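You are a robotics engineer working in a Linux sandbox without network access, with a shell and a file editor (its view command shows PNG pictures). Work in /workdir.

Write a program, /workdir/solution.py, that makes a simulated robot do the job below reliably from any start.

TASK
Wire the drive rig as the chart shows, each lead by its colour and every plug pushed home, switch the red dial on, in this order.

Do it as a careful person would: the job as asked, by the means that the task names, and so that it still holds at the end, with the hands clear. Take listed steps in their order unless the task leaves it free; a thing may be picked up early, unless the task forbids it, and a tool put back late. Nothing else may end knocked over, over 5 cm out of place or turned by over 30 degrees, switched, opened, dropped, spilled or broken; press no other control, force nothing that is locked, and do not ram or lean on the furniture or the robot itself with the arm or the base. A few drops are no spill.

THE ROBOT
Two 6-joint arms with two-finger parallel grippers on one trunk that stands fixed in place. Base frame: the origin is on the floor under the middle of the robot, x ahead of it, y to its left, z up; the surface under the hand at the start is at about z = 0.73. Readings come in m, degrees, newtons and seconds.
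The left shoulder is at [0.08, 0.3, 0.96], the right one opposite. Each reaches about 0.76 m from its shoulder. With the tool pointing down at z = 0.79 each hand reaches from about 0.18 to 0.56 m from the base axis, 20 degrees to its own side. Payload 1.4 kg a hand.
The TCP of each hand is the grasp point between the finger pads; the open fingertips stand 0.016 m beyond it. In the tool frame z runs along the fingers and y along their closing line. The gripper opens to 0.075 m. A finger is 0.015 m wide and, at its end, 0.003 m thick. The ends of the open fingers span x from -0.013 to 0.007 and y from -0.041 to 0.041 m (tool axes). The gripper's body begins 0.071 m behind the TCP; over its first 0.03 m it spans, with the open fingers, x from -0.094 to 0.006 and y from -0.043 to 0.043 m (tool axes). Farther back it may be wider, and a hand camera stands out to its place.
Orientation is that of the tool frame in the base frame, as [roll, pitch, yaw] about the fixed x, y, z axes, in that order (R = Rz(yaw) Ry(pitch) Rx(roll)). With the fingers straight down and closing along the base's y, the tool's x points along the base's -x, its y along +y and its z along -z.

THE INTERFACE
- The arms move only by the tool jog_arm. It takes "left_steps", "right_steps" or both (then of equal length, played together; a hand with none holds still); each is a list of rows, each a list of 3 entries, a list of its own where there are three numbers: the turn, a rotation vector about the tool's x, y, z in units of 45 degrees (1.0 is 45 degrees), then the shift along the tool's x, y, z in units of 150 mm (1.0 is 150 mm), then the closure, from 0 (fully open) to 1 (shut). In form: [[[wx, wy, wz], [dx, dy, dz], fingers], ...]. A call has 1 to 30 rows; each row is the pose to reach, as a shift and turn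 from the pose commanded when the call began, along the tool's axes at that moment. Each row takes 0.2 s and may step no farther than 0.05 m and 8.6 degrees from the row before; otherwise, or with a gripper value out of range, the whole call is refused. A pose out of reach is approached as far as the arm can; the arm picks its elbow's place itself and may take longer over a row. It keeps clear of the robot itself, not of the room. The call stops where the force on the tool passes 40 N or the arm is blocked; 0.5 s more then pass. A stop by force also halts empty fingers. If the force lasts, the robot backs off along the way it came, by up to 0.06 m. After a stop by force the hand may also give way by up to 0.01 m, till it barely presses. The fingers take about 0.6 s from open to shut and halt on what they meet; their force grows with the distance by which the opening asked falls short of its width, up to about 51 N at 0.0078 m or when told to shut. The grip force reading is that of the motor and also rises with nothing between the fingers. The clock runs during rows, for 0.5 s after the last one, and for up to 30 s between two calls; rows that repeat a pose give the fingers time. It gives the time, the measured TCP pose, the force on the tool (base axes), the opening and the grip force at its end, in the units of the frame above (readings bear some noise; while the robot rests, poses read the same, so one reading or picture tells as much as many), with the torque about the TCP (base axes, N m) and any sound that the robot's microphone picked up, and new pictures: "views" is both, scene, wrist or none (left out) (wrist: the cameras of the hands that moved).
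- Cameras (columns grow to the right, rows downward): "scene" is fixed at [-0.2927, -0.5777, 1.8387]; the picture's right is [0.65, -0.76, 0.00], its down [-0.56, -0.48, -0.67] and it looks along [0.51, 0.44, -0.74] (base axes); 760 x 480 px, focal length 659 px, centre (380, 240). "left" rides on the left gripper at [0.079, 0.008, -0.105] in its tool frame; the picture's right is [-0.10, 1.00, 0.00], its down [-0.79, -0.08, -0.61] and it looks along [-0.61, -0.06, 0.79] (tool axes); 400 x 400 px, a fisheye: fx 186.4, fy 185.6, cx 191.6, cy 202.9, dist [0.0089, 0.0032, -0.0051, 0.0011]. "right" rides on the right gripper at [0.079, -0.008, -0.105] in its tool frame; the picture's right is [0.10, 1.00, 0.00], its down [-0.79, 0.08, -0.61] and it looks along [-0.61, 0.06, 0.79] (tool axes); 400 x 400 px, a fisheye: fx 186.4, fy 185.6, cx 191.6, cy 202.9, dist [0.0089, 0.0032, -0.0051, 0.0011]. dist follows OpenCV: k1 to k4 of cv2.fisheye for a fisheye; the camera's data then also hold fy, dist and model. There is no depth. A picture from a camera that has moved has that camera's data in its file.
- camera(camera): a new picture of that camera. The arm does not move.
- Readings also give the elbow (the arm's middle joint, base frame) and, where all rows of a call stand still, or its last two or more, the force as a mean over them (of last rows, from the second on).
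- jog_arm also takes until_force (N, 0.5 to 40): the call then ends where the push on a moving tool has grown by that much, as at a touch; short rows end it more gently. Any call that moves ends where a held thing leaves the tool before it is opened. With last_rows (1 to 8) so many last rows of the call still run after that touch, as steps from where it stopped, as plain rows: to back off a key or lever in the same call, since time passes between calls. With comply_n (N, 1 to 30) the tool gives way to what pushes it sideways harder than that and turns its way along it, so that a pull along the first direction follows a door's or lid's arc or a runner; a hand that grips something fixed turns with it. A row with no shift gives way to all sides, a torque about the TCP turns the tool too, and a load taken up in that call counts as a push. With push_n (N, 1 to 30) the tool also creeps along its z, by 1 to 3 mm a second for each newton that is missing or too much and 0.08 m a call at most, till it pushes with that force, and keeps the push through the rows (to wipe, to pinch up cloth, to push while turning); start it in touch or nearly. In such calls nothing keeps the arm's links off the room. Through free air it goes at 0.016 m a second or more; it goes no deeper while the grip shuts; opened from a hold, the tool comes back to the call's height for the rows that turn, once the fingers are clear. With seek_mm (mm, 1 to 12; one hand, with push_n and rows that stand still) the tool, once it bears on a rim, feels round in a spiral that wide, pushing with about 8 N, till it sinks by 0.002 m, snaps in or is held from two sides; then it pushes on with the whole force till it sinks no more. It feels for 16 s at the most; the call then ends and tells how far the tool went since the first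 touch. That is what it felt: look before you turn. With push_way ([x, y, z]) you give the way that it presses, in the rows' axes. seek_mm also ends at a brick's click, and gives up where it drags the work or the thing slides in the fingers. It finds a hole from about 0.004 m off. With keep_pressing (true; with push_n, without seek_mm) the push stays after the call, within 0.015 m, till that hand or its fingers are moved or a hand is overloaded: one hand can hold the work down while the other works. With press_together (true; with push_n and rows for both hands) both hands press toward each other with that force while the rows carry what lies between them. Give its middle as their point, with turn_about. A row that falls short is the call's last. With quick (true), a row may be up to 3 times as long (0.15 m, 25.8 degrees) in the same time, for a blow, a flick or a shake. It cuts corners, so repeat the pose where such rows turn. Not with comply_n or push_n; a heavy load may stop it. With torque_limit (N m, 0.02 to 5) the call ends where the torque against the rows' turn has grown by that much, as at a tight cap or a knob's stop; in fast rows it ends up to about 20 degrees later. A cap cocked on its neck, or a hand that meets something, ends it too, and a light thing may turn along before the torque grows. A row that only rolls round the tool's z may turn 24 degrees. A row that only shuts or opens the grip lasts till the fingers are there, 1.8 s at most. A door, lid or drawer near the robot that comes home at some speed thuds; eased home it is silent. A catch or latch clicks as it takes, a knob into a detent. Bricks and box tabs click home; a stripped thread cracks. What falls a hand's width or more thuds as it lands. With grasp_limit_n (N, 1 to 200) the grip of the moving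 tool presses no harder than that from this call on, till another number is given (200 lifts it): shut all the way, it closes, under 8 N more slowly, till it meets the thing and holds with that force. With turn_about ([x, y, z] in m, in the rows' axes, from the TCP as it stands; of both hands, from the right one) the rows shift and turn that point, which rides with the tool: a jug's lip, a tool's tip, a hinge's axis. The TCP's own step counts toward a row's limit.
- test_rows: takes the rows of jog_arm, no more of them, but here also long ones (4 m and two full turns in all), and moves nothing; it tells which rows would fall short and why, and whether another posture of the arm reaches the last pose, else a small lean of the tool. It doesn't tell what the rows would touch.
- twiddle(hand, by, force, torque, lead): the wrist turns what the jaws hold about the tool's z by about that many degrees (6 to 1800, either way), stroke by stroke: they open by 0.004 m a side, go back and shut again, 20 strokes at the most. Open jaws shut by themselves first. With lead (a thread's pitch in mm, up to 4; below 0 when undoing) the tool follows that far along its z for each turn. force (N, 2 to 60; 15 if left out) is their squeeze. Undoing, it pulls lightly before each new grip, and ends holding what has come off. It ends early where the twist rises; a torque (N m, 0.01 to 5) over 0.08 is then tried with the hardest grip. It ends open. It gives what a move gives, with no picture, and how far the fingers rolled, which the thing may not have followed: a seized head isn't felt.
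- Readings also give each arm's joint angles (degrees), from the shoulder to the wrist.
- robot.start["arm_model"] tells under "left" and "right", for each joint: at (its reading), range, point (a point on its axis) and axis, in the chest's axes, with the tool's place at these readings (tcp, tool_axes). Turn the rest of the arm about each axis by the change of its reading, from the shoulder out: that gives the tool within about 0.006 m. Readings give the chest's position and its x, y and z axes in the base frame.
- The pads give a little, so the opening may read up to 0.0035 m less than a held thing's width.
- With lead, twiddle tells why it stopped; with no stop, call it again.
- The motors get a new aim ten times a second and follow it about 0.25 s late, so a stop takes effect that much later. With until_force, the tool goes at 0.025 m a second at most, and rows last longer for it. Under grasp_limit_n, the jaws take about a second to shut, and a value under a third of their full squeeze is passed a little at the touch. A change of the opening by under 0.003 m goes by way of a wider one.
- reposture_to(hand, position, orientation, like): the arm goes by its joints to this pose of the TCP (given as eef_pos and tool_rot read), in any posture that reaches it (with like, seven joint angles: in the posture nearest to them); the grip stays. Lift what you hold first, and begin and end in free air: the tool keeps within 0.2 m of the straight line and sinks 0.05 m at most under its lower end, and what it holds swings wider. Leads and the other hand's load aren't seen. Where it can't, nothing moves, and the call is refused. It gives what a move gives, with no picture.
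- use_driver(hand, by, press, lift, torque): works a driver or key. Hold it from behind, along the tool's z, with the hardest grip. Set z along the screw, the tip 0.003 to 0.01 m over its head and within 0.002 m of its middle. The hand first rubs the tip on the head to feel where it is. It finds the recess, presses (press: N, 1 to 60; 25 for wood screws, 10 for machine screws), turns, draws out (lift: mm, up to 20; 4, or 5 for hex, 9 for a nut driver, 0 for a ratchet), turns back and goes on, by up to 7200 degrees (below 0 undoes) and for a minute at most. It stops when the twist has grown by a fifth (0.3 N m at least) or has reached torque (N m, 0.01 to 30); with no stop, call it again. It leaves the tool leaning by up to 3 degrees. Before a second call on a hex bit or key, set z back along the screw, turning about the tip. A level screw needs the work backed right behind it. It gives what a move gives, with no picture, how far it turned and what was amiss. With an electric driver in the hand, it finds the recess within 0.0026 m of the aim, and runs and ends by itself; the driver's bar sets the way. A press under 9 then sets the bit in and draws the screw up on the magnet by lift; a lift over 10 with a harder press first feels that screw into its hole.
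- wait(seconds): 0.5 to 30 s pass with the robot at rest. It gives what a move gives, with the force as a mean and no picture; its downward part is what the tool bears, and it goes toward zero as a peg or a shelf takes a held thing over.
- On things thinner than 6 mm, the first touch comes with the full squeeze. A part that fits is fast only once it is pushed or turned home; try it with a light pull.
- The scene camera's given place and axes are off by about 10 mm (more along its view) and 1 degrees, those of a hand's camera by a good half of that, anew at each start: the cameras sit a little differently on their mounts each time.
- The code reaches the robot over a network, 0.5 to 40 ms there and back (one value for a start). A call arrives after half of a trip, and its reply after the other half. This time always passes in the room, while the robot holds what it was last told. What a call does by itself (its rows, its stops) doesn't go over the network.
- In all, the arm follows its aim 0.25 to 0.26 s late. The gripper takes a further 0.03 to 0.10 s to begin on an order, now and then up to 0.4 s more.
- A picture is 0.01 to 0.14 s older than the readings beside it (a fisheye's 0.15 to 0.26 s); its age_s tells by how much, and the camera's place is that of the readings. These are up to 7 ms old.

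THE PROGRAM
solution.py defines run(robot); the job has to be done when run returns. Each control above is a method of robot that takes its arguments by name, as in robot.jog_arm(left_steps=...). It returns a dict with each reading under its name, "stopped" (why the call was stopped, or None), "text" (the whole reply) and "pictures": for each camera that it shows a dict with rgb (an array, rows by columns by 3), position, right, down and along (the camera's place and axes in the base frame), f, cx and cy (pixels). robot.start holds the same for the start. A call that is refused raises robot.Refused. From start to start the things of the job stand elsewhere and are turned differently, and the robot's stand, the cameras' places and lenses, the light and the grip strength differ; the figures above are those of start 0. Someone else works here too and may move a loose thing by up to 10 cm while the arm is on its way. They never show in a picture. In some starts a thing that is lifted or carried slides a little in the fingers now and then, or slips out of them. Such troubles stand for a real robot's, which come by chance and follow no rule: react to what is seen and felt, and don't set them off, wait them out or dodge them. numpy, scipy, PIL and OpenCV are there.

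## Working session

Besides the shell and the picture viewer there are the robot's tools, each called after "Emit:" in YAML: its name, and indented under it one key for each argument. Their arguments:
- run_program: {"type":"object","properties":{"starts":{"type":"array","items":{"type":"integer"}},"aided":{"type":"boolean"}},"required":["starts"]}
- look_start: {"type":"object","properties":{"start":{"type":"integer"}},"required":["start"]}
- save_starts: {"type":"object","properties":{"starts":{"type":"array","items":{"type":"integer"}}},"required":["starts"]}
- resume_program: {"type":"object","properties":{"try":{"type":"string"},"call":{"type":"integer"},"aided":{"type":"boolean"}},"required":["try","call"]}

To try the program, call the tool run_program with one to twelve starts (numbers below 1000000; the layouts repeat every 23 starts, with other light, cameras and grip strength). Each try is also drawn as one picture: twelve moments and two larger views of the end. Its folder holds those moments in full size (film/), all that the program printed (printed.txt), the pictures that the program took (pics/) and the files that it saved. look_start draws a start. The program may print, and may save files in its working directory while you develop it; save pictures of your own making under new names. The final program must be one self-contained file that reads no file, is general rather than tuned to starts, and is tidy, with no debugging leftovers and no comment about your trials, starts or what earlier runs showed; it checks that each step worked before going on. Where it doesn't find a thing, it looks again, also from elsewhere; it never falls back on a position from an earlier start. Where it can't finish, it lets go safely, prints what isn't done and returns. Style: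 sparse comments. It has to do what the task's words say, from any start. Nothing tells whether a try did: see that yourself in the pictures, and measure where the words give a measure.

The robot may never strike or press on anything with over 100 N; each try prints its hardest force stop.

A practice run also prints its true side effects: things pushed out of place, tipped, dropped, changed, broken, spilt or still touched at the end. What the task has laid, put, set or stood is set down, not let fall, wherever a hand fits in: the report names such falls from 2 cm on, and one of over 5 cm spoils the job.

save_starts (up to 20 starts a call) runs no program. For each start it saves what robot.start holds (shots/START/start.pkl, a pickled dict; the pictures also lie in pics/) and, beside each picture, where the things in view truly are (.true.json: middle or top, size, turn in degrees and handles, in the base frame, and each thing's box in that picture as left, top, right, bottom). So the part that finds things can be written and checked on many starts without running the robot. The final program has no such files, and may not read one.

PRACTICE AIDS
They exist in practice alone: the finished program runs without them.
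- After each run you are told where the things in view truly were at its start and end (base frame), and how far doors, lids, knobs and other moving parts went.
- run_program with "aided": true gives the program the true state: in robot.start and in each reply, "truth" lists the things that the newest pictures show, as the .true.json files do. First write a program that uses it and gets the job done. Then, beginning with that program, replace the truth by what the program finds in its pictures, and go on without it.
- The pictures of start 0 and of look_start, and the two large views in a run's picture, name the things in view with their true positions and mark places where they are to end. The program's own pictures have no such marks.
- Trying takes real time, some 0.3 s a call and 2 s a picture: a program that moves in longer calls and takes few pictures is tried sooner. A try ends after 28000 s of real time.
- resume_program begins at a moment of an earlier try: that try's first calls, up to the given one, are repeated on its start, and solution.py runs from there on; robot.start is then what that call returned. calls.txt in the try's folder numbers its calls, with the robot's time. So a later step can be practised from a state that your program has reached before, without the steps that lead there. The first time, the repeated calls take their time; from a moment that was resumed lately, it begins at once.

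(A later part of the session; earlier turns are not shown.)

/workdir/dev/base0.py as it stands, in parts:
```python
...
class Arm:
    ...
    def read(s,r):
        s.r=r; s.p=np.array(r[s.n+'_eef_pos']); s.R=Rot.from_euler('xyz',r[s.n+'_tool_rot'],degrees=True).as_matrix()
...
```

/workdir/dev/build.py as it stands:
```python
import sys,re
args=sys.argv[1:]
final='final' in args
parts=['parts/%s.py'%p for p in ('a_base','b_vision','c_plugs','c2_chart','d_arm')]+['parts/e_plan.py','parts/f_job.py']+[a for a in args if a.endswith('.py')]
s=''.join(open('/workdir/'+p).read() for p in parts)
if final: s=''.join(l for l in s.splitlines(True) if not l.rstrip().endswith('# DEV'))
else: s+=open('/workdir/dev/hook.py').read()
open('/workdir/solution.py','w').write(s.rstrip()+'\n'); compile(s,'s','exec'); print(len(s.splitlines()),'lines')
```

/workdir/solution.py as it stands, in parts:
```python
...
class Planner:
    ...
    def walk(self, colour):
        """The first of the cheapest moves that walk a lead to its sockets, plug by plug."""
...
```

Emit:
run_program:
  starts: [112,113,114,115,116,117,118,119,120,121,122,124]

```text
start 112: the program ran to its end; ended at 630 s after 457 calls; force stops 0; side effects: none; picture: runs/022_start112/film.png
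truly, at the start (base frame, m): green lead middle [0.298, 0.021, 0.741]; green plug middle [0.406, 0.055, 0.745], turned 91.0 degrees; green plug middle [0.407, -0.009, 0.745], turned 91.0 degrees; red lead middle [0.293, 0.289, 0.741]; red plug middle [0.401, 0.323, 0.745], turned 91.0 degrees; red plug middle [0.402, 0.259, 0.745], turned 91.0 degrees; white lead middle [0.303, -0.247, 0.741]; white plug middle [0.411, -0.213, 0.745], turned 91.0 degrees; white plug middle [0.412, -0.277, 0.745], turned 91.0 degrees; blue lead middle [0.306, -0.381, 0.741]; blue plug middle [0.414, -0.347, 0.745], turned 91.0 degrees; blue plug middle [0.415, -0.411, 0.745], turned 91.0 degrees; yellow lead middle [0.296, 0.155, 0.741]; yellow plug middle [0.403, 0.189, 0.745], turned 91.0 degrees; yellow plug middle [0.405, 0.125, 0.745], turned 91.0 degrees; orange lead middle [0.301, -0.113, 0.741]
truly, at the end (base frame, m): green lead middle [0.355, 0.13, 0.754]; green plug middle [0.448, 0.251, 0.771], turned 92.0 degrees; green plug middle [0.452, 0.047, 0.771], turned 91.0 degrees; red lead middle [0.354, 0.089, 0.756]; red plug middle [0.45, 0.187, 0.771], turned 91.0 degrees; red plug middle [0.454, -0.025, 0.771], turned 90.0 degrees; white lead middle [0.346, 0.072, 0.752]; white plug middle [0.451, 0.122, 0.771], turned 91.0 degrees; white plug middle [0.453, 0.011, 0.771], turned 91.0 degrees; blue lead middle [0.351, -0.169, 0.753]; blue plug middle [0.455, -0.098, 0.771], turned 92.0 degrees; blue plug middle [0.457, -0.208, 0.771], turned 91.0 degrees; yellow lead middle [0.358, -0.175, 0.753]; yellow plug middle [0.454, -0.062, 0.771], turned 92.0 degrees; yellow plug middle [0.458, -0.273, 0.771], turned 90.0 degrees; orange lead middle [0.36, -0.225, 0.754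]
All leads are plugged in and the dial is on.
calls 458 real 1023 cpu 66

start 113: the program ran to its end; ended at 635 s after 460 calls; force stops 0; side effects: none; picture: runs/022_start113/film.png
truly, at the start (base frame, m): green lead middle [0.31, 0.008, 0.741]; green plug middle [0.418, 0.039, 0.745], turned 89.0 degrees; green plug middle [0.418, -0.025, 0.745], turned 89.0 degrees; red lead middle [0.313, 0.276, 0.741]; red plug middle [0.421, 0.307, 0.745], turned 89.0 degrees; red plug middle [0.421, 0.243, 0.745], turned 89.0 degrees; white lead middle [0.306, -0.26, 0.741]; white plug middle [0.415, -0.229, 0.745], turned 89.0 degrees; white plug middle [0.414, -0.293, 0.745], turned 89.0 degrees; blue lead middle [0.305, -0.394, 0.741]; blue plug middle [0.414, -0.363, 0.745], turned 89.0 degrees; blue plug middle [0.413, -0.427, 0.745], turned 89.0 degrees; yellow lead middle [0.311, 0.142, 0.741]; yellow plug middle [0.42, 0.173, 0.745], turned 89.0 degrees; yellow plug middle [0.419, 0.109, 0.745], turned 89.0 degrees; orange lead middle [0.308, -0.126, 0.741]
truly, at the end (base frame, m): green lead middle [0.37, 0.115, 0.754]; green plug middle [0.467, 0.234, 0.771], turned 90.0 degrees; green plug middle [0.464, 0.029, 0.771], turned 90.0 degrees; red lead middle [0.367, 0.074, 0.756]; red plug middle [0.466, 0.169, 0.771], turned 90.0 degrees; red plug middle [0.463, -0.043, 0.771], turned 88.0 degrees; white lead middle [0.359, 0.057, 0.752]; white plug middle [0.465, 0.104, 0.771], turned 90.0 degrees; white plug middle [0.464, -0.007, 0.771], turned 89.0 degrees; blue lead middle [0.356, -0.181, 0.753]; blue plug middle [0.463, -0.115, 0.771], turned 90.0 degrees; blue plug middle [0.461, -0.226, 0.771], turned 89.0 degrees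; yellow lead middle [0.363, -0.187, 0.752]; yellow plug middle [0.463, -0.079, 0.771], turned 90.0 degrees; yellow plug middle [0.46, -0.29, 0.771], turned 88.0 degrees; orange lead middle [0.361, -0.248, 0.755]
All leads are plugged in and the dial is on.
calls 461 real 1034 cpu 65

start 114: the program ran to its end; ended at 631 s after 466 calls; force stops 0; side effects: none; picture: runs/022_start114/film.png
truly, at the start (base frame, m): green lead middle [0.303, 0.016, 0.741]; green plug middle [0.411, 0.05, 0.745], turned 91.0 degrees; green plug middle [0.413, -0.014, 0.745], turned 91.0 degrees; red lead middle [0.297, 0.284, 0.741]; red plug middle [0.404, 0.318, 0.745], turned 91.0 degrees; red plug middle [0.406, 0.254, 0.745], turned 91.0 degrees; white lead middle [0.31, -0.252, 0.741]; white plug middle [0.418, -0.218, 0.745], turned 91.0 degrees; white plug middle [0.419, -0.282, 0.745], turned 91.0 degrees; blue lead middle [0.313, -0.386, 0.741]; blue plug middle [0.421, -0.352, 0.745], turned 91.0 degrees; blue plug middle [0.423, -0.416, 0.745], turned 91.0 degrees; yellow lead middle [0.3, 0.15, 0.741]; yellow plug middle [0.408, 0.184, 0.745], turned 91.0 degrees; yellow plug middle [0.409, 0.12, 0.745], turned 91.0 degrees; orange lead middle [0.307, -0.118, 0.741]
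truly, at the end (base frame, m): green lead middle [0.36, 0.126, 0.754]; green plug middle [0.452, 0.247, 0.771], turned 91.0 degrees; green plug middle [0.458, 0.042, 0.771], turned 91.0 degrees; red lead middle [0.359, 0.084, 0.756]; red plug middle [0.454, 0.182, 0.771], turned 92.0 degrees; red plug middle [0.459, -0.029, 0.771], turned 91.0 degrees; white lead middle [0.351, 0.068, 0.752]; white plug middle [0.456, 0.117, 0.771], turned 92.0 degrees; white plug middle [0.458, 0.007, 0.771], turned 91.0 degrees; blue lead middle [0.357, -0.169, 0.753]; blue plug middle [0.461, -0.101, 0.771], turned 91.0 degrees; blue plug middle [0.464, -0.212, 0.771], turned 91.0 degrees; yellow lead middle [0.365, -0.177, 0.752]; yellow plug middle [0.46, -0.066, 0.771], turned 92.0 degrees; yellow plug middle [0.465, -0.277, 0.771], turned 91.0 degrees; orange lead middle [0.365, -0.239, 0.755]
All leads are plugged in and the dial is on.
calls 467 real 1059 cpu 62

start 115: the program ran to its end; ended at 638 s after 466 calls; force stops 0; side effects: none; picture: runs/022_start115/film.png
truly, at the start (base frame, m): green lead middle [0.303, 0.057, 0.741]; green plug middle [0.41, 0.092, 0.745], turned 91.0 degrees; green plug middle [0.412, 0.028, 0.745], turned 91.0 degrees; red lead middle [0.296, 0.325, 0.741]; red plug middle [0.404, 0.36, 0.745], turned 91.0 degrees; red plug middle [0.405, 0.296, 0.745], turned 91.0 degrees; white lead middle [0.31, -0.21, 0.741]; white plug middle [0.417, -0.176, 0.745], turned 91.0 degrees; white plug middle [0.419, -0.24, 0.745], turned 91.0 degrees; blue lead middle [0.313, -0.345, 0.741]; blue plug middle [0.42, -0.31, 0.745], turned 91.0 degrees; blue plug middle [0.422, -0.374, 0.745], turned 91.0 degrees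; yellow lead middle [0.3, 0.191, 0.741]; yellow plug middle [0.407, 0.226, 0.745], turned 91.0 degrees; yellow plug middle [0.409, 0.162, 0.745], turned 91.0 degrees; orange lead middle [0.306, -0.076, 0.741]
truly, at the end (base frame, m): green lead middle [0.359, 0.168, 0.755]; green plug middle [0.452, 0.289, 0.772], turned 91.0 degrees; green plug middle [0.457, 0.084, 0.771], turned 92.0 degrees; red lead middle [0.358, 0.126, 0.756]; red plug middle [0.453, 0.224, 0.771], turned 92.0 degrees; red plug middle [0.459, 0.013, 0.771], turned 90.0 degrees; white lead middle [0.35, 0.108, 0.752]; white plug middle [0.455, 0.159, 0.771], turned 92.0 degrees; white plug middle [0.458, 0.048, 0.771], turned 91.0 degrees; blue lead middle [0.356, -0.128, 0.753]; blue plug middle [0.46, -0.06, 0.771], turned 92.0 degrees; blue plug middle [0.463, -0.171, 0.771], turned 91.0 degrees; yellow lead middle [0.364, -0.135, 0.752]; yellow plug middle [0.459, -0.024, 0.771], turned 93.0 degrees; yellow plug middle [0.465, -0.235, 0.771], turned 90.0 degrees; orange lead middle [0.364, -0.197, 0.755]
All leads are plugged in and the dial is on.
calls 467 real 1055 cpu 62

start 116: the program ran to its end; ended at 674 s after 483 calls; force stops 0; side effects: none; picture: runs/022_start116/film.png
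truly, at the start (base frame, m): green lead middle [0.312, 0.123, 0.741]; green plug middle [0.421, 0.154, 0.745], turned 89.0 degrees; green plug middle [0.42, 0.09, 0.745], turned 89.0 degrees; red lead middle [0.315, 0.391, 0.741]; red plug middle [0.424, 0.422, 0.745], turned 89.0 degrees; red plug middle [0.423, 0.358, 0.745], turned 89.0 degrees; white lead middle [0.31, -0.145, 0.741]; white plug middle [0.418, -0.114, 0.745], turned 89.0 degrees; white plug middle [0.418, -0.178, 0.745], turned 89.0 degrees; blue lead middle [0.308, -0.279, 0.741]; blue plug middle [0.417, -0.248, 0.745], turned 89.0 degrees; blue plug middle [0.416, -0.312, 0.745], turned 89.0 degrees; yellow lead middle [0.314, 0.257, 0.741]; yellow plug middle [0.422, 0.288, 0.745], turned 89.0 degrees; yellow plug middle [0.422, 0.224, 0.745], turned 89.0 degrees; orange lead middle [0.311, -0.011, 0.741]
truly, at the end (base frame, m): green lead middle [0.373, 0.231, 0.755]; green plug middle [0.469, 0.349, 0.772], turned 90.0 degrees; green plug middle [0.467, 0.144, 0.771], turned 90.0 degrees; red lead middle [0.37, 0.188, 0.756]; red plug middle [0.469, 0.284, 0.771], turned 91.0 degrees; red plug middle [0.467, 0.073, 0.771], turned 89.0 degrees; white lead middle [0.362, 0.172, 0.752]; white plug middle [0.468, 0.219, 0.771], turned 90.0 degrees; white plug middle [0.467, 0.108, 0.771], turned 89.0 degrees; blue lead middle [0.359, -0.065, 0.753]; blue plug middle [0.466, 0.0, 0.771], turned 90.0 degrees; blue plug middle [0.465, -0.111, 0.771], turned 89.0 degrees; yellow lead middle [0.367, -0.072, 0.752]; yellow plug middle [0.466, 0.036, 0.771], turned 91.0 degrees; yellow plug middle [0.464, -0.175, 0.771], turned 89.0 degrees; orange lead middle [0.365, -0.133, 0.755]
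All leads are plugged in and the dial is on.
calls 484 real 1139 cpu 72

start 117: the program ran to its end; ended at 656 s after 469 calls; force stops 0; side effects: none; picture: runs/022_start117/film.png
truly, at the start (base frame, m): green lead middle [0.305, 0.006, 0.741]; green plug middle [0.412, 0.04, 0.745], turned 91.0 degrees; green plug middle [0.414, -0.024, 0.745], turned 91.0 degrees; red lead middle [0.299, 0.274, 0.741]; red plug middle [0.407, 0.308, 0.745], turned 91.0 degrees; red plug middle [0.408, 0.244, 0.745], turned 91.0 degrees; white lead middle [0.31, -0.262, 0.741]; white plug middle [0.418, -0.228, 0.745], turned 91.0 degrees; white plug middle [0.419, -0.292, 0.745], turned 91.0 degrees; blue lead middle [0.313, -0.396, 0.741]; blue plug middle [0.421, -0.362, 0.745], turned 91.0 degrees; blue plug middle [0.422, -0.426, 0.745], turned 91.0 degrees; yellow lead middle [0.302, 0.14, 0.741]; yellow plug middle [0.41, 0.174, 0.745], turned 91.0 degrees; yellow plug middle [0.411, 0.11, 0.745], turned 91.0 degrees; orange lead middle [0.307, -0.128, 0.741]
truly, at the end (base frame, m): green lead middle [0.361, 0.116, 0.755]; green plug middle [0.454, 0.237, 0.772], turned 91.0 degrees; green plug middle [0.459, 0.032, 0.771], turned 91.0 degrees; red lead middle [0.36, 0.074, 0.756]; red plug middle [0.456, 0.172, 0.771], turned 92.0 degrees; red plug middle [0.46, -0.04, 0.771], turned 90.0 degrees; white lead middle [0.352, 0.057, 0.752]; white plug middle [0.457, 0.107, 0.771], turned 92.0 degrees; white plug middle [0.459, -0.004, 0.771], turned 91.0 degrees; blue lead middle [0.358, -0.18, 0.753]; blue plug middle [0.462, -0.112, 0.772], turned 92.0 degrees; blue plug middle [0.464, -0.223, 0.771], turned 91.0 degrees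; yellow lead middle [0.365, -0.187, 0.752]; yellow plug middle [0.461, -0.076, 0.771], turned 92.0 degrees; yellow plug middle [0.465, -0.288, 0.771], turned 90.0 degrees; orange lead middle [0.365, -0.249, 0.755]
All leads are plugged in and the dial is on.
calls 470 real 1121 cpu 69

start 118: the program ran to its end; ended at 625 s after 455 calls; force stops 0; side effects: none; picture: runs/022_start118/film.png
truly, at the start (base frame, m): green lead middle [0.309, 0.013, 0.741]; green plug middle [0.417, 0.047, 0.745], turned 91.0 degrees; green plug middle [0.418, -0.017, 0.745], turned 91.0 degrees; red lead middle [0.305, 0.281, 0.741]; red plug middle [0.413, 0.315, 0.745], turned 91.0 degrees; red plug middle [0.414, 0.251, 0.745], turned 91.0 degrees; white lead middle [0.314, -0.255, 0.741]; white plug middle [0.422, -0.221, 0.745], turned 91.0 degrees; white plug middle [0.423, -0.285, 0.745], turned 91.0 degrees; blue lead middle [0.316, -0.389, 0.741]; blue plug middle [0.424, -0.355, 0.745], turned 91.0 degrees; blue plug middle [0.425, -0.419, 0.745], turned 91.0 degrees; yellow lead middle [0.307, 0.147, 0.741]; yellow plug middle [0.415, 0.181, 0.745], turned 91.0 degrees; yellow plug middle [0.416, 0.117, 0.745], turned 91.0 degrees; orange lead middle [0.312, -0.121, 0.741]
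truly, at the end (base frame, m): green lead middle [0.366, 0.122, 0.754]; green plug middle [0.46, 0.243, 0.772], turned 93.0 degrees; green plug middle [0.463, 0.039, 0.771], turned 91.0 degrees; red lead middle [0.365, 0.08, 0.756]; red plug middle [0.461, 0.178, 0.771], turned 92.0 degrees; red plug middle [0.465, -0.033, 0.771], turned 90.0 degrees; white lead middle [0.357, 0.064, 0.752]; white plug middle [0.462, 0.114, 0.771], turned 91.0 degrees; white plug middle [0.464, 0.003, 0.771], turned 91.0 degrees; blue lead middle [0.361, -0.173, 0.753]; blue plug middle [0.466, -0.105, 0.771], turned 91.0 degrees; blue plug middle [0.468, -0.216, 0.771], turned 91.0 degrees; yellow lead middle [0.369, -0.179, 0.752]; yellow plug middle [0.465, -0.07, 0.771], turned 92.0 degrees; yellow plug middle [0.469, -0.281, 0.771], turned 90.0 degrees; orange lead middle [0.369, -0.242, 0.755]
All leads are plugged in and the dial is on.
calls 456 real 1069 cpu 66

start 119: the program ran to its end; ended at 641 s after 467 calls; force stops 0; side effects: none; picture: runs/022_start119/film.png
truly, at the start (base frame, m): green lead middle [0.295, 0.064, 0.741]; green plug middle [0.403, 0.095, 0.745], turned 90.0 degrees; green plug middle [0.403, 0.031, 0.745], turned 90.0 degrees; red lead middle [0.295, 0.332, 0.741]; red plug middle [0.404, 0.363, 0.745], turned 90.0 degrees; red plug middle [0.404, 0.299, 0.745], turned 90.0 degrees; white lead middle [0.294, -0.204, 0.741]; white plug middle [0.403, -0.173, 0.745], turned 90.0 degrees; white plug middle [0.402, -0.237, 0.745], turned 90.0 degrees; blue lead middle [0.294, -0.339, 0.741]; blue plug middle [0.402, -0.307, 0.745], turned 90.0 degrees; blue plug middle [0.402, -0.371, 0.745], turned 90.0 degrees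; yellow lead middle [0.295, 0.198, 0.741]; yellow plug middle [0.403, 0.229, 0.745], turned 90.0 degrees; yellow plug middle [0.403, 0.165, 0.745], turned 90.0 degrees; orange lead middle [0.294, -0.07, 0.741]
truly, at the end (base frame, m): green lead middle [0.354, 0.171, 0.755]; green plug middle [0.45, 0.291, 0.772], turned 90.0 degrees; green plug middle [0.449, 0.086, 0.771], turned 90.0 degrees; red lead middle [0.352, 0.13, 0.756]; red plug middle [0.45, 0.226, 0.771], turned 90.0 degrees; red plug middle [0.449, 0.014, 0.771], turned 89.0 degrees; white lead middle [0.343, 0.113, 0.752]; white plug middle [0.449, 0.161, 0.771], turned 90.0 degrees; white plug middle [0.449, 0.05, 0.771], turned 90.0 degrees; blue lead middle [0.343, -0.124, 0.753]; blue plug middle [0.449, -0.058, 0.771], turned 90.0 degrees; blue plug middle [0.448, -0.169, 0.771], turned 90.0 degrees; yellow lead middle [0.35, -0.131, 0.752]; yellow plug middle [0.449, -0.023, 0.771], turned 91.0 degrees; yellow plug middle [0.448, -0.234, 0.771], turned 89.0 degrees; orange lead middle [0.349, -0.192, 0.755]
All leads are plugged in and the dial is on.
calls 468 real 1073 cpu 66

start 120: the program ran to its end; ended at 628 s after 449 calls; force stops 0; side effects: none; picture: runs/022_start120/film.png
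truly, at the start (base frame, m): green lead middle [0.316, 0.017, 0.741]; green plug middle [0.425, 0.049, 0.745], turned 90.0 degrees; green plug middle [0.425, -0.015, 0.745], turned 90.0 degrees; red lead middle [0.316, 0.285, 0.741]; red plug middle [0.425, 0.317, 0.745], turned 90.0 degrees; red plug middle [0.425, 0.253, 0.745], turned 90.0 degrees; white lead middle [0.316, -0.251, 0.741]; white plug middle [0.425, -0.219, 0.745], turned 90.0 degrees; white plug middle [0.425, -0.283, 0.745], turned 90.0 degrees; blue lead middle [0.316, -0.385, 0.741]; blue plug middle [0.425, -0.353, 0.745], turned 90.0 degrees; blue plug middle [0.425, -0.417, 0.745], turned 90.0 degrees; yellow lead middle [0.316, 0.151, 0.741]; yellow plug middle [0.425, 0.183, 0.745], turned 90.0 degrees; yellow plug middle [0.425, 0.119, 0.745], turned 90.0 degrees; orange lead middle [0.316, -0.117, 0.741]
truly, at the end (base frame, m): green lead middle [0.375, 0.125, 0.755]; green plug middle [0.471, 0.245, 0.772], turned 90.0 degrees; green plug middle [0.471, 0.04, 0.771], turned 90.0 degrees; red lead middle [0.373, 0.083, 0.756]; red plug middle [0.471, 0.179, 0.771], turned 92.0 degrees; red plug middle [0.471, -0.032, 0.771], turned 89.0 degrees; white lead middle [0.365, 0.067, 0.752]; white plug middle [0.471, 0.115, 0.771], turned 90.0 degrees; white plug middle [0.471, 0.004, 0.771], turned 90.0 degrees; blue lead middle [0.366, -0.173, 0.753]; blue plug middle [0.471, -0.104, 0.771], turned 90.0 degrees; blue plug middle [0.471, -0.215, 0.771], turned 90.0 degrees; yellow lead middle [0.372, -0.179, 0.753]; yellow plug middle [0.471, -0.068, 0.771], turned 91.0 degrees; yellow plug middle [0.471, -0.28, 0.771], turned 89.0 degrees; orange lead middle [0.373, -0.23, 0.754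]
All leads are plugged in and the dial is on.
calls 450 real 1027 cpu 64

start 121: the program ran to its end; ended at 628 s after 451 calls; force stops 0; side effects: none; picture: runs/022_start121/film.png
truly, at the start (base frame, m): green lead middle [0.316, -0.083, 0.741]; green plug middle [0.425, -0.051, 0.745], turned 90.0 degrees; green plug middle [0.425, -0.115, 0.745], turned 90.0 degrees; red lead middle [0.316, 0.185, 0.741]; red plug middle [0.425, 0.217, 0.745], turned 90.0 degrees; red plug middle [0.425, 0.153, 0.745], turned 90.0 degrees; white lead middle [0.316, -0.351, 0.741]; white plug middle [0.425, -0.319, 0.745], turned 90.0 degrees; white plug middle [0.425, -0.383, 0.745], turned 90.0 degrees; blue lead middle [0.316, -0.485, 0.741]; blue plug middle [0.425, -0.453, 0.745], turned 90.0 degrees; blue plug middle [0.425, -0.517, 0.745], turned 90.0 degrees; yellow lead middle [0.316, 0.051, 0.741]; yellow plug middle [0.425, 0.083, 0.745], turned 90.0 degrees; yellow plug middle [0.425, 0.019, 0.745], turned 90.0 degrees; orange lead middle [0.316, -0.217, 0.741]
truly, at the end (base frame, m): green lead middle [0.375, 0.025, 0.754]; green plug middle [0.471, 0.145, 0.771], turned 91.0 degrees; green plug middle [0.471, -0.06, 0.771], turned 90.0 degrees; red lead middle [0.373, -0.016, 0.756]; red plug middle [0.471, 0.08, 0.771], turned 91.0 degrees; red plug middle [0.471, -0.132, 0.772], turned 89.0 degrees; white lead middle [0.365, -0.032, 0.752]; white plug middle [0.471, 0.015, 0.771], turned 90.0 degrees; white plug middle [0.471, -0.096, 0.771], turned 89.0 degrees; blue lead middle [0.366, -0.273, 0.753]; blue plug middle [0.471, -0.204, 0.771], turned 90.0 degrees; blue plug middle [0.471, -0.315, 0.771], turned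 90.0 degrees; yellow lead middle [0.373, -0.28, 0.753]; yellow plug middle [0.471, -0.169, 0.771], turned 91.0 degrees; yellow plug middle [0.471, -0.38, 0.771], turned 89.0 degrees; orange lead middle [0.374, -0.33, 0.754]
All leads are plugged in and the dial is on.
calls 452 real 1064 cpu 69

start 122: the program ran to its end; ended at 626 s after 461 calls; force stops 0; side effects: none; picture: runs/022_start122/film.png
truly, at the start (base frame, m): green lead middle [0.31, -0.031, 0.741]; green plug middle [0.419, 0.0, 0.745], turned 89.0 degrees; green plug middle [0.418, -0.064, 0.745], turned 89.0 degrees; red lead middle [0.313, 0.237, 0.741]; red plug middle [0.422, 0.268, 0.745], turned 89.0 degrees; red plug middle [0.421, 0.204, 0.745], turned 89.0 degrees; white lead middle [0.308, -0.299, 0.741]; white plug middle [0.416, -0.268, 0.745], turned 89.0 degrees; white plug middle [0.416, -0.332, 0.745], turned 89.0 degrees; blue lead middle [0.306, -0.433, 0.741]; blue plug middle [0.415, -0.402, 0.745], turned 89.0 degrees; blue plug middle [0.414, -0.466, 0.745], turned 89.0 degrees; yellow lead middle [0.312, 0.103, 0.741]; yellow plug middle [0.421, 0.134, 0.745], turned 89.0 degrees; yellow plug middle [0.42, 0.07, 0.745], turned 89.0 degrees; orange lead middle [0.309, -0.165, 0.741]
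truly, at the end (base frame, m): green lead middle [0.37, 0.077, 0.755]; green plug middle [0.467, 0.196, 0.772], turned 89.0 degrees; green plug middle [0.465, -0.009, 0.771], turned 89.0 degrees; red lead middle [0.368, 0.036, 0.756]; red plug middle [0.467, 0.13, 0.771], turned 90.0 degrees; red plug middle [0.464, -0.081, 0.771], turned 88.0 degrees; white lead middle [0.36, 0.019, 0.752]; white plug middle [0.466, 0.066, 0.771], turned 90.0 degrees; white plug middle [0.465, -0.045, 0.771], turned 89.0 degrees; blue lead middle [0.358, -0.221, 0.753]; blue plug middle [0.464, -0.154, 0.771], turned 90.0 degrees; blue plug middle [0.462, -0.264, 0.771], turned 89.0 degrees; yellow lead middle [0.364, -0.227, 0.753]; yellow plug middle [0.464, -0.118, 0.771], turned 90.0 degrees; yellow plug middle [0.462, -0.329, 0.771], turned 88.0 degrees; orange lead middle [0.365, -0.278, 0.754]
All leads are plugged in and the dial is on.
calls 462 real 1052 cpu 66

start 124: the program ran to its end; ended at 649 s after 472 calls; force stops 0; side effects: none; picture: runs/022_start124/film.png
truly, at the start (base frame, m): green lead middle [0.318, -0.044, 0.741]; green plug middle [0.426, -0.011, 0.745], turned 90.0 degrees; green plug middle [0.427, -0.075, 0.745], turned 90.0 degrees; red lead middle [0.316, 0.224, 0.741]; red plug middle [0.424, 0.257, 0.745], turned 90.0 degrees; red plug middle [0.425, 0.193, 0.745], turned 90.0 degrees; white lead middle [0.32, -0.312, 0.741]; white plug middle [0.428, -0.279, 0.745], turned 90.0 degrees; white plug middle [0.429, -0.343, 0.745], turned 90.0 degrees; blue lead middle [0.321, -0.446, 0.741]; blue plug middle [0.429, -0.413, 0.745], turned 90.0 degrees; blue plug middle [0.43, -0.477, 0.745], turned 90.0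 degrees; yellow lead middle [0.317, 0.09, 0.741]; yellow plug middle [0.425, 0.123, 0.745], turned 90.0 degrees; yellow plug middle [0.426, 0.059, 0.745], turned 90.0 degrees; orange lead middle [0.319, -0.178, 0.741]
truly, at the end (base frame, m): green lead middle [0.376, 0.064, 0.754]; green plug middle [0.471, 0.185, 0.771], turned 93.0 degrees; green plug middle [0.472, -0.02, 0.771], turned 91.0 degrees; red lead middle [0.374, 0.023, 0.756]; red plug middle [0.471, 0.12, 0.771], turned 91.0 degrees; red plug middle [0.473, -0.091, 0.771], turned 89.0 degrees; white lead middle [0.366, 0.007, 0.752]; white plug middle [0.472, 0.055, 0.771], turned 91.0 degrees; white plug middle [0.473, -0.055, 0.771], turned 90.0 degrees; blue lead middle [0.368, -0.229, 0.753]; blue plug middle [0.474, -0.164, 0.771], turned 91.0 degrees; blue plug middle [0.474, -0.275, 0.771], turned 90.0 degrees; yellow lead middle [0.375, -0.237, 0.752]; yellow plug middle [0.473, -0.128, 0.771], turned 91.0 degrees; yellow plug middle [0.475, -0.339, 0.771], turned 89.0 degrees; orange lead middle [0.375, -0.3, 0.755]
All leads are plugged in and the dial is on.
calls 473 real 1090 cpu 66
```

```bash
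cd /workdir; for d in runs/022_*; do echo "${d: -3} trouble $(grep -c TROUBLE $d/trace.txt) pushes $(grep -c pushed $d/trace.txt) snaps $(grep -c 'pushed.*SNAP' $d/trace.txt) slid $(grep -c SLID $d/trace.txt) narrow $(grep -c NARROW $d/trace.txt) dial $(grep -E '^[0-9]+ dial -?[0-9]' $d/trace.txt | awk '{printf "%s(%s) ",$3,$4}') click $(grep -c click $d/trace.txt)"; done
python dev/build.py final; grep -nE 'trace|keep\(|fmt\(|truth|DEV|open\(|pickle|inject' solution.py; python - <<'E'
import ast,re
s=open('/workdir/solution.py').read(); t=ast.parse(s)
names=[n.name for n in ast.walk(t) if isinstance(n,(ast.FunctionDef,ast.ClassDef))]+[x.id for n in t.body if isinstance(n,ast.Assign) for x in ast.walk(n.targets[0]) if isinstance(x,ast.Name)]
names+=[n.attr for n in ast.walk(t) if isinstance(n,ast.Attribute) and isinstance(n.ctx,ast.Store)]
used={n.id for n in ast.walk(t) if isinstance(n,ast.Name) and isinstance(n.ctx,ast.Load)}|{n.attr for n in ast.walk(t) if isinstance(n,ast.Attribute) and isinstance(n.ctx,ast.Load)}
print('unused',set(names)-used)
for f in ast.walk(t):
    if isinstance(f,ast.FunctionDef):
        st={n.id for n in ast.walk(f) if isinstance(n,ast.Name) and isinstance(n.ctx,ast.Store)}|{a.arg for a in f.args.args}
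        ld={n.id for n in ast.walk(f) if isinstance(n,ast.Name) and isinstance(n.ctx,ast.Load)}
        if st-ld-{'_','self'}: print(f.name,st-ld-{'_','self'})
E
```

```text
112 trouble 0 pushes 12 snaps 12 slid 1 narrow 0 dial 45.0(0.96) -45.0(0.97)  click 1
113 trouble 0 pushes 12 snaps 12 slid 0 narrow 0 dial 45.0(0.97) -48.0(0.97)  click 1
114 trouble 0 pushes 12 snaps 12 slid 0 narrow 0 dial 46.5(0.97) -45.0(0.97)  click 1
115 trouble 0 pushes 12 snaps 12 slid 0 narrow 0 dial 45.0(0.97) -45.0(0.97)  click 1
116 trouble 0 pushes 12 snaps 12 slid 0 narrow 0 dial 46.5(0.94) -30.0(0.96) -43.5(0.96)  click 1
117 trouble 0 pushes 12 snaps 12 slid 0 narrow 0 dial 45.0(0.97) -45.0(0.97)  click 1
118 trouble 0 pushes 12 snaps 12 slid 0 narrow 0 dial 45.0(0.97) -43.5(0.97)  click 1
119 trouble 0 pushes 12 snaps 12 slid 0 narrow 0 dial 45.0(0.96) -43.5(0.96)  click 1
120 trouble 0 pushes 12 snaps 12 slid 0 narrow 0 dial 46.5(0.97) -45.0(0.97)  click 1
121 trouble 0 pushes 12 snaps 12 slid 2 narrow 0 dial 45.0(0.97) -45.0(0.96)  click 1
122 trouble 0 pushes 12 snaps 12 slid 0 narrow 0 dial 45.0(0.96) -43.5(0.96)  click 1
124 trouble 0 pushes 12 snaps 12 slid 1 narrow 0 dial 45.0(0.96) -43.5(0.96)  click 1
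1625 lines
26:DEVICES = [socket for socket in SOCKET_Y if not socket.startswith("PORT")]
643:        costs[1, row] = [50 * unlikeness(letters, device) for device in DEVICES]
1305:                return {COLOURS[colour]: (f"PORT {row + 1}", DEVICES[device])
unused {'run', '__init__'}
```

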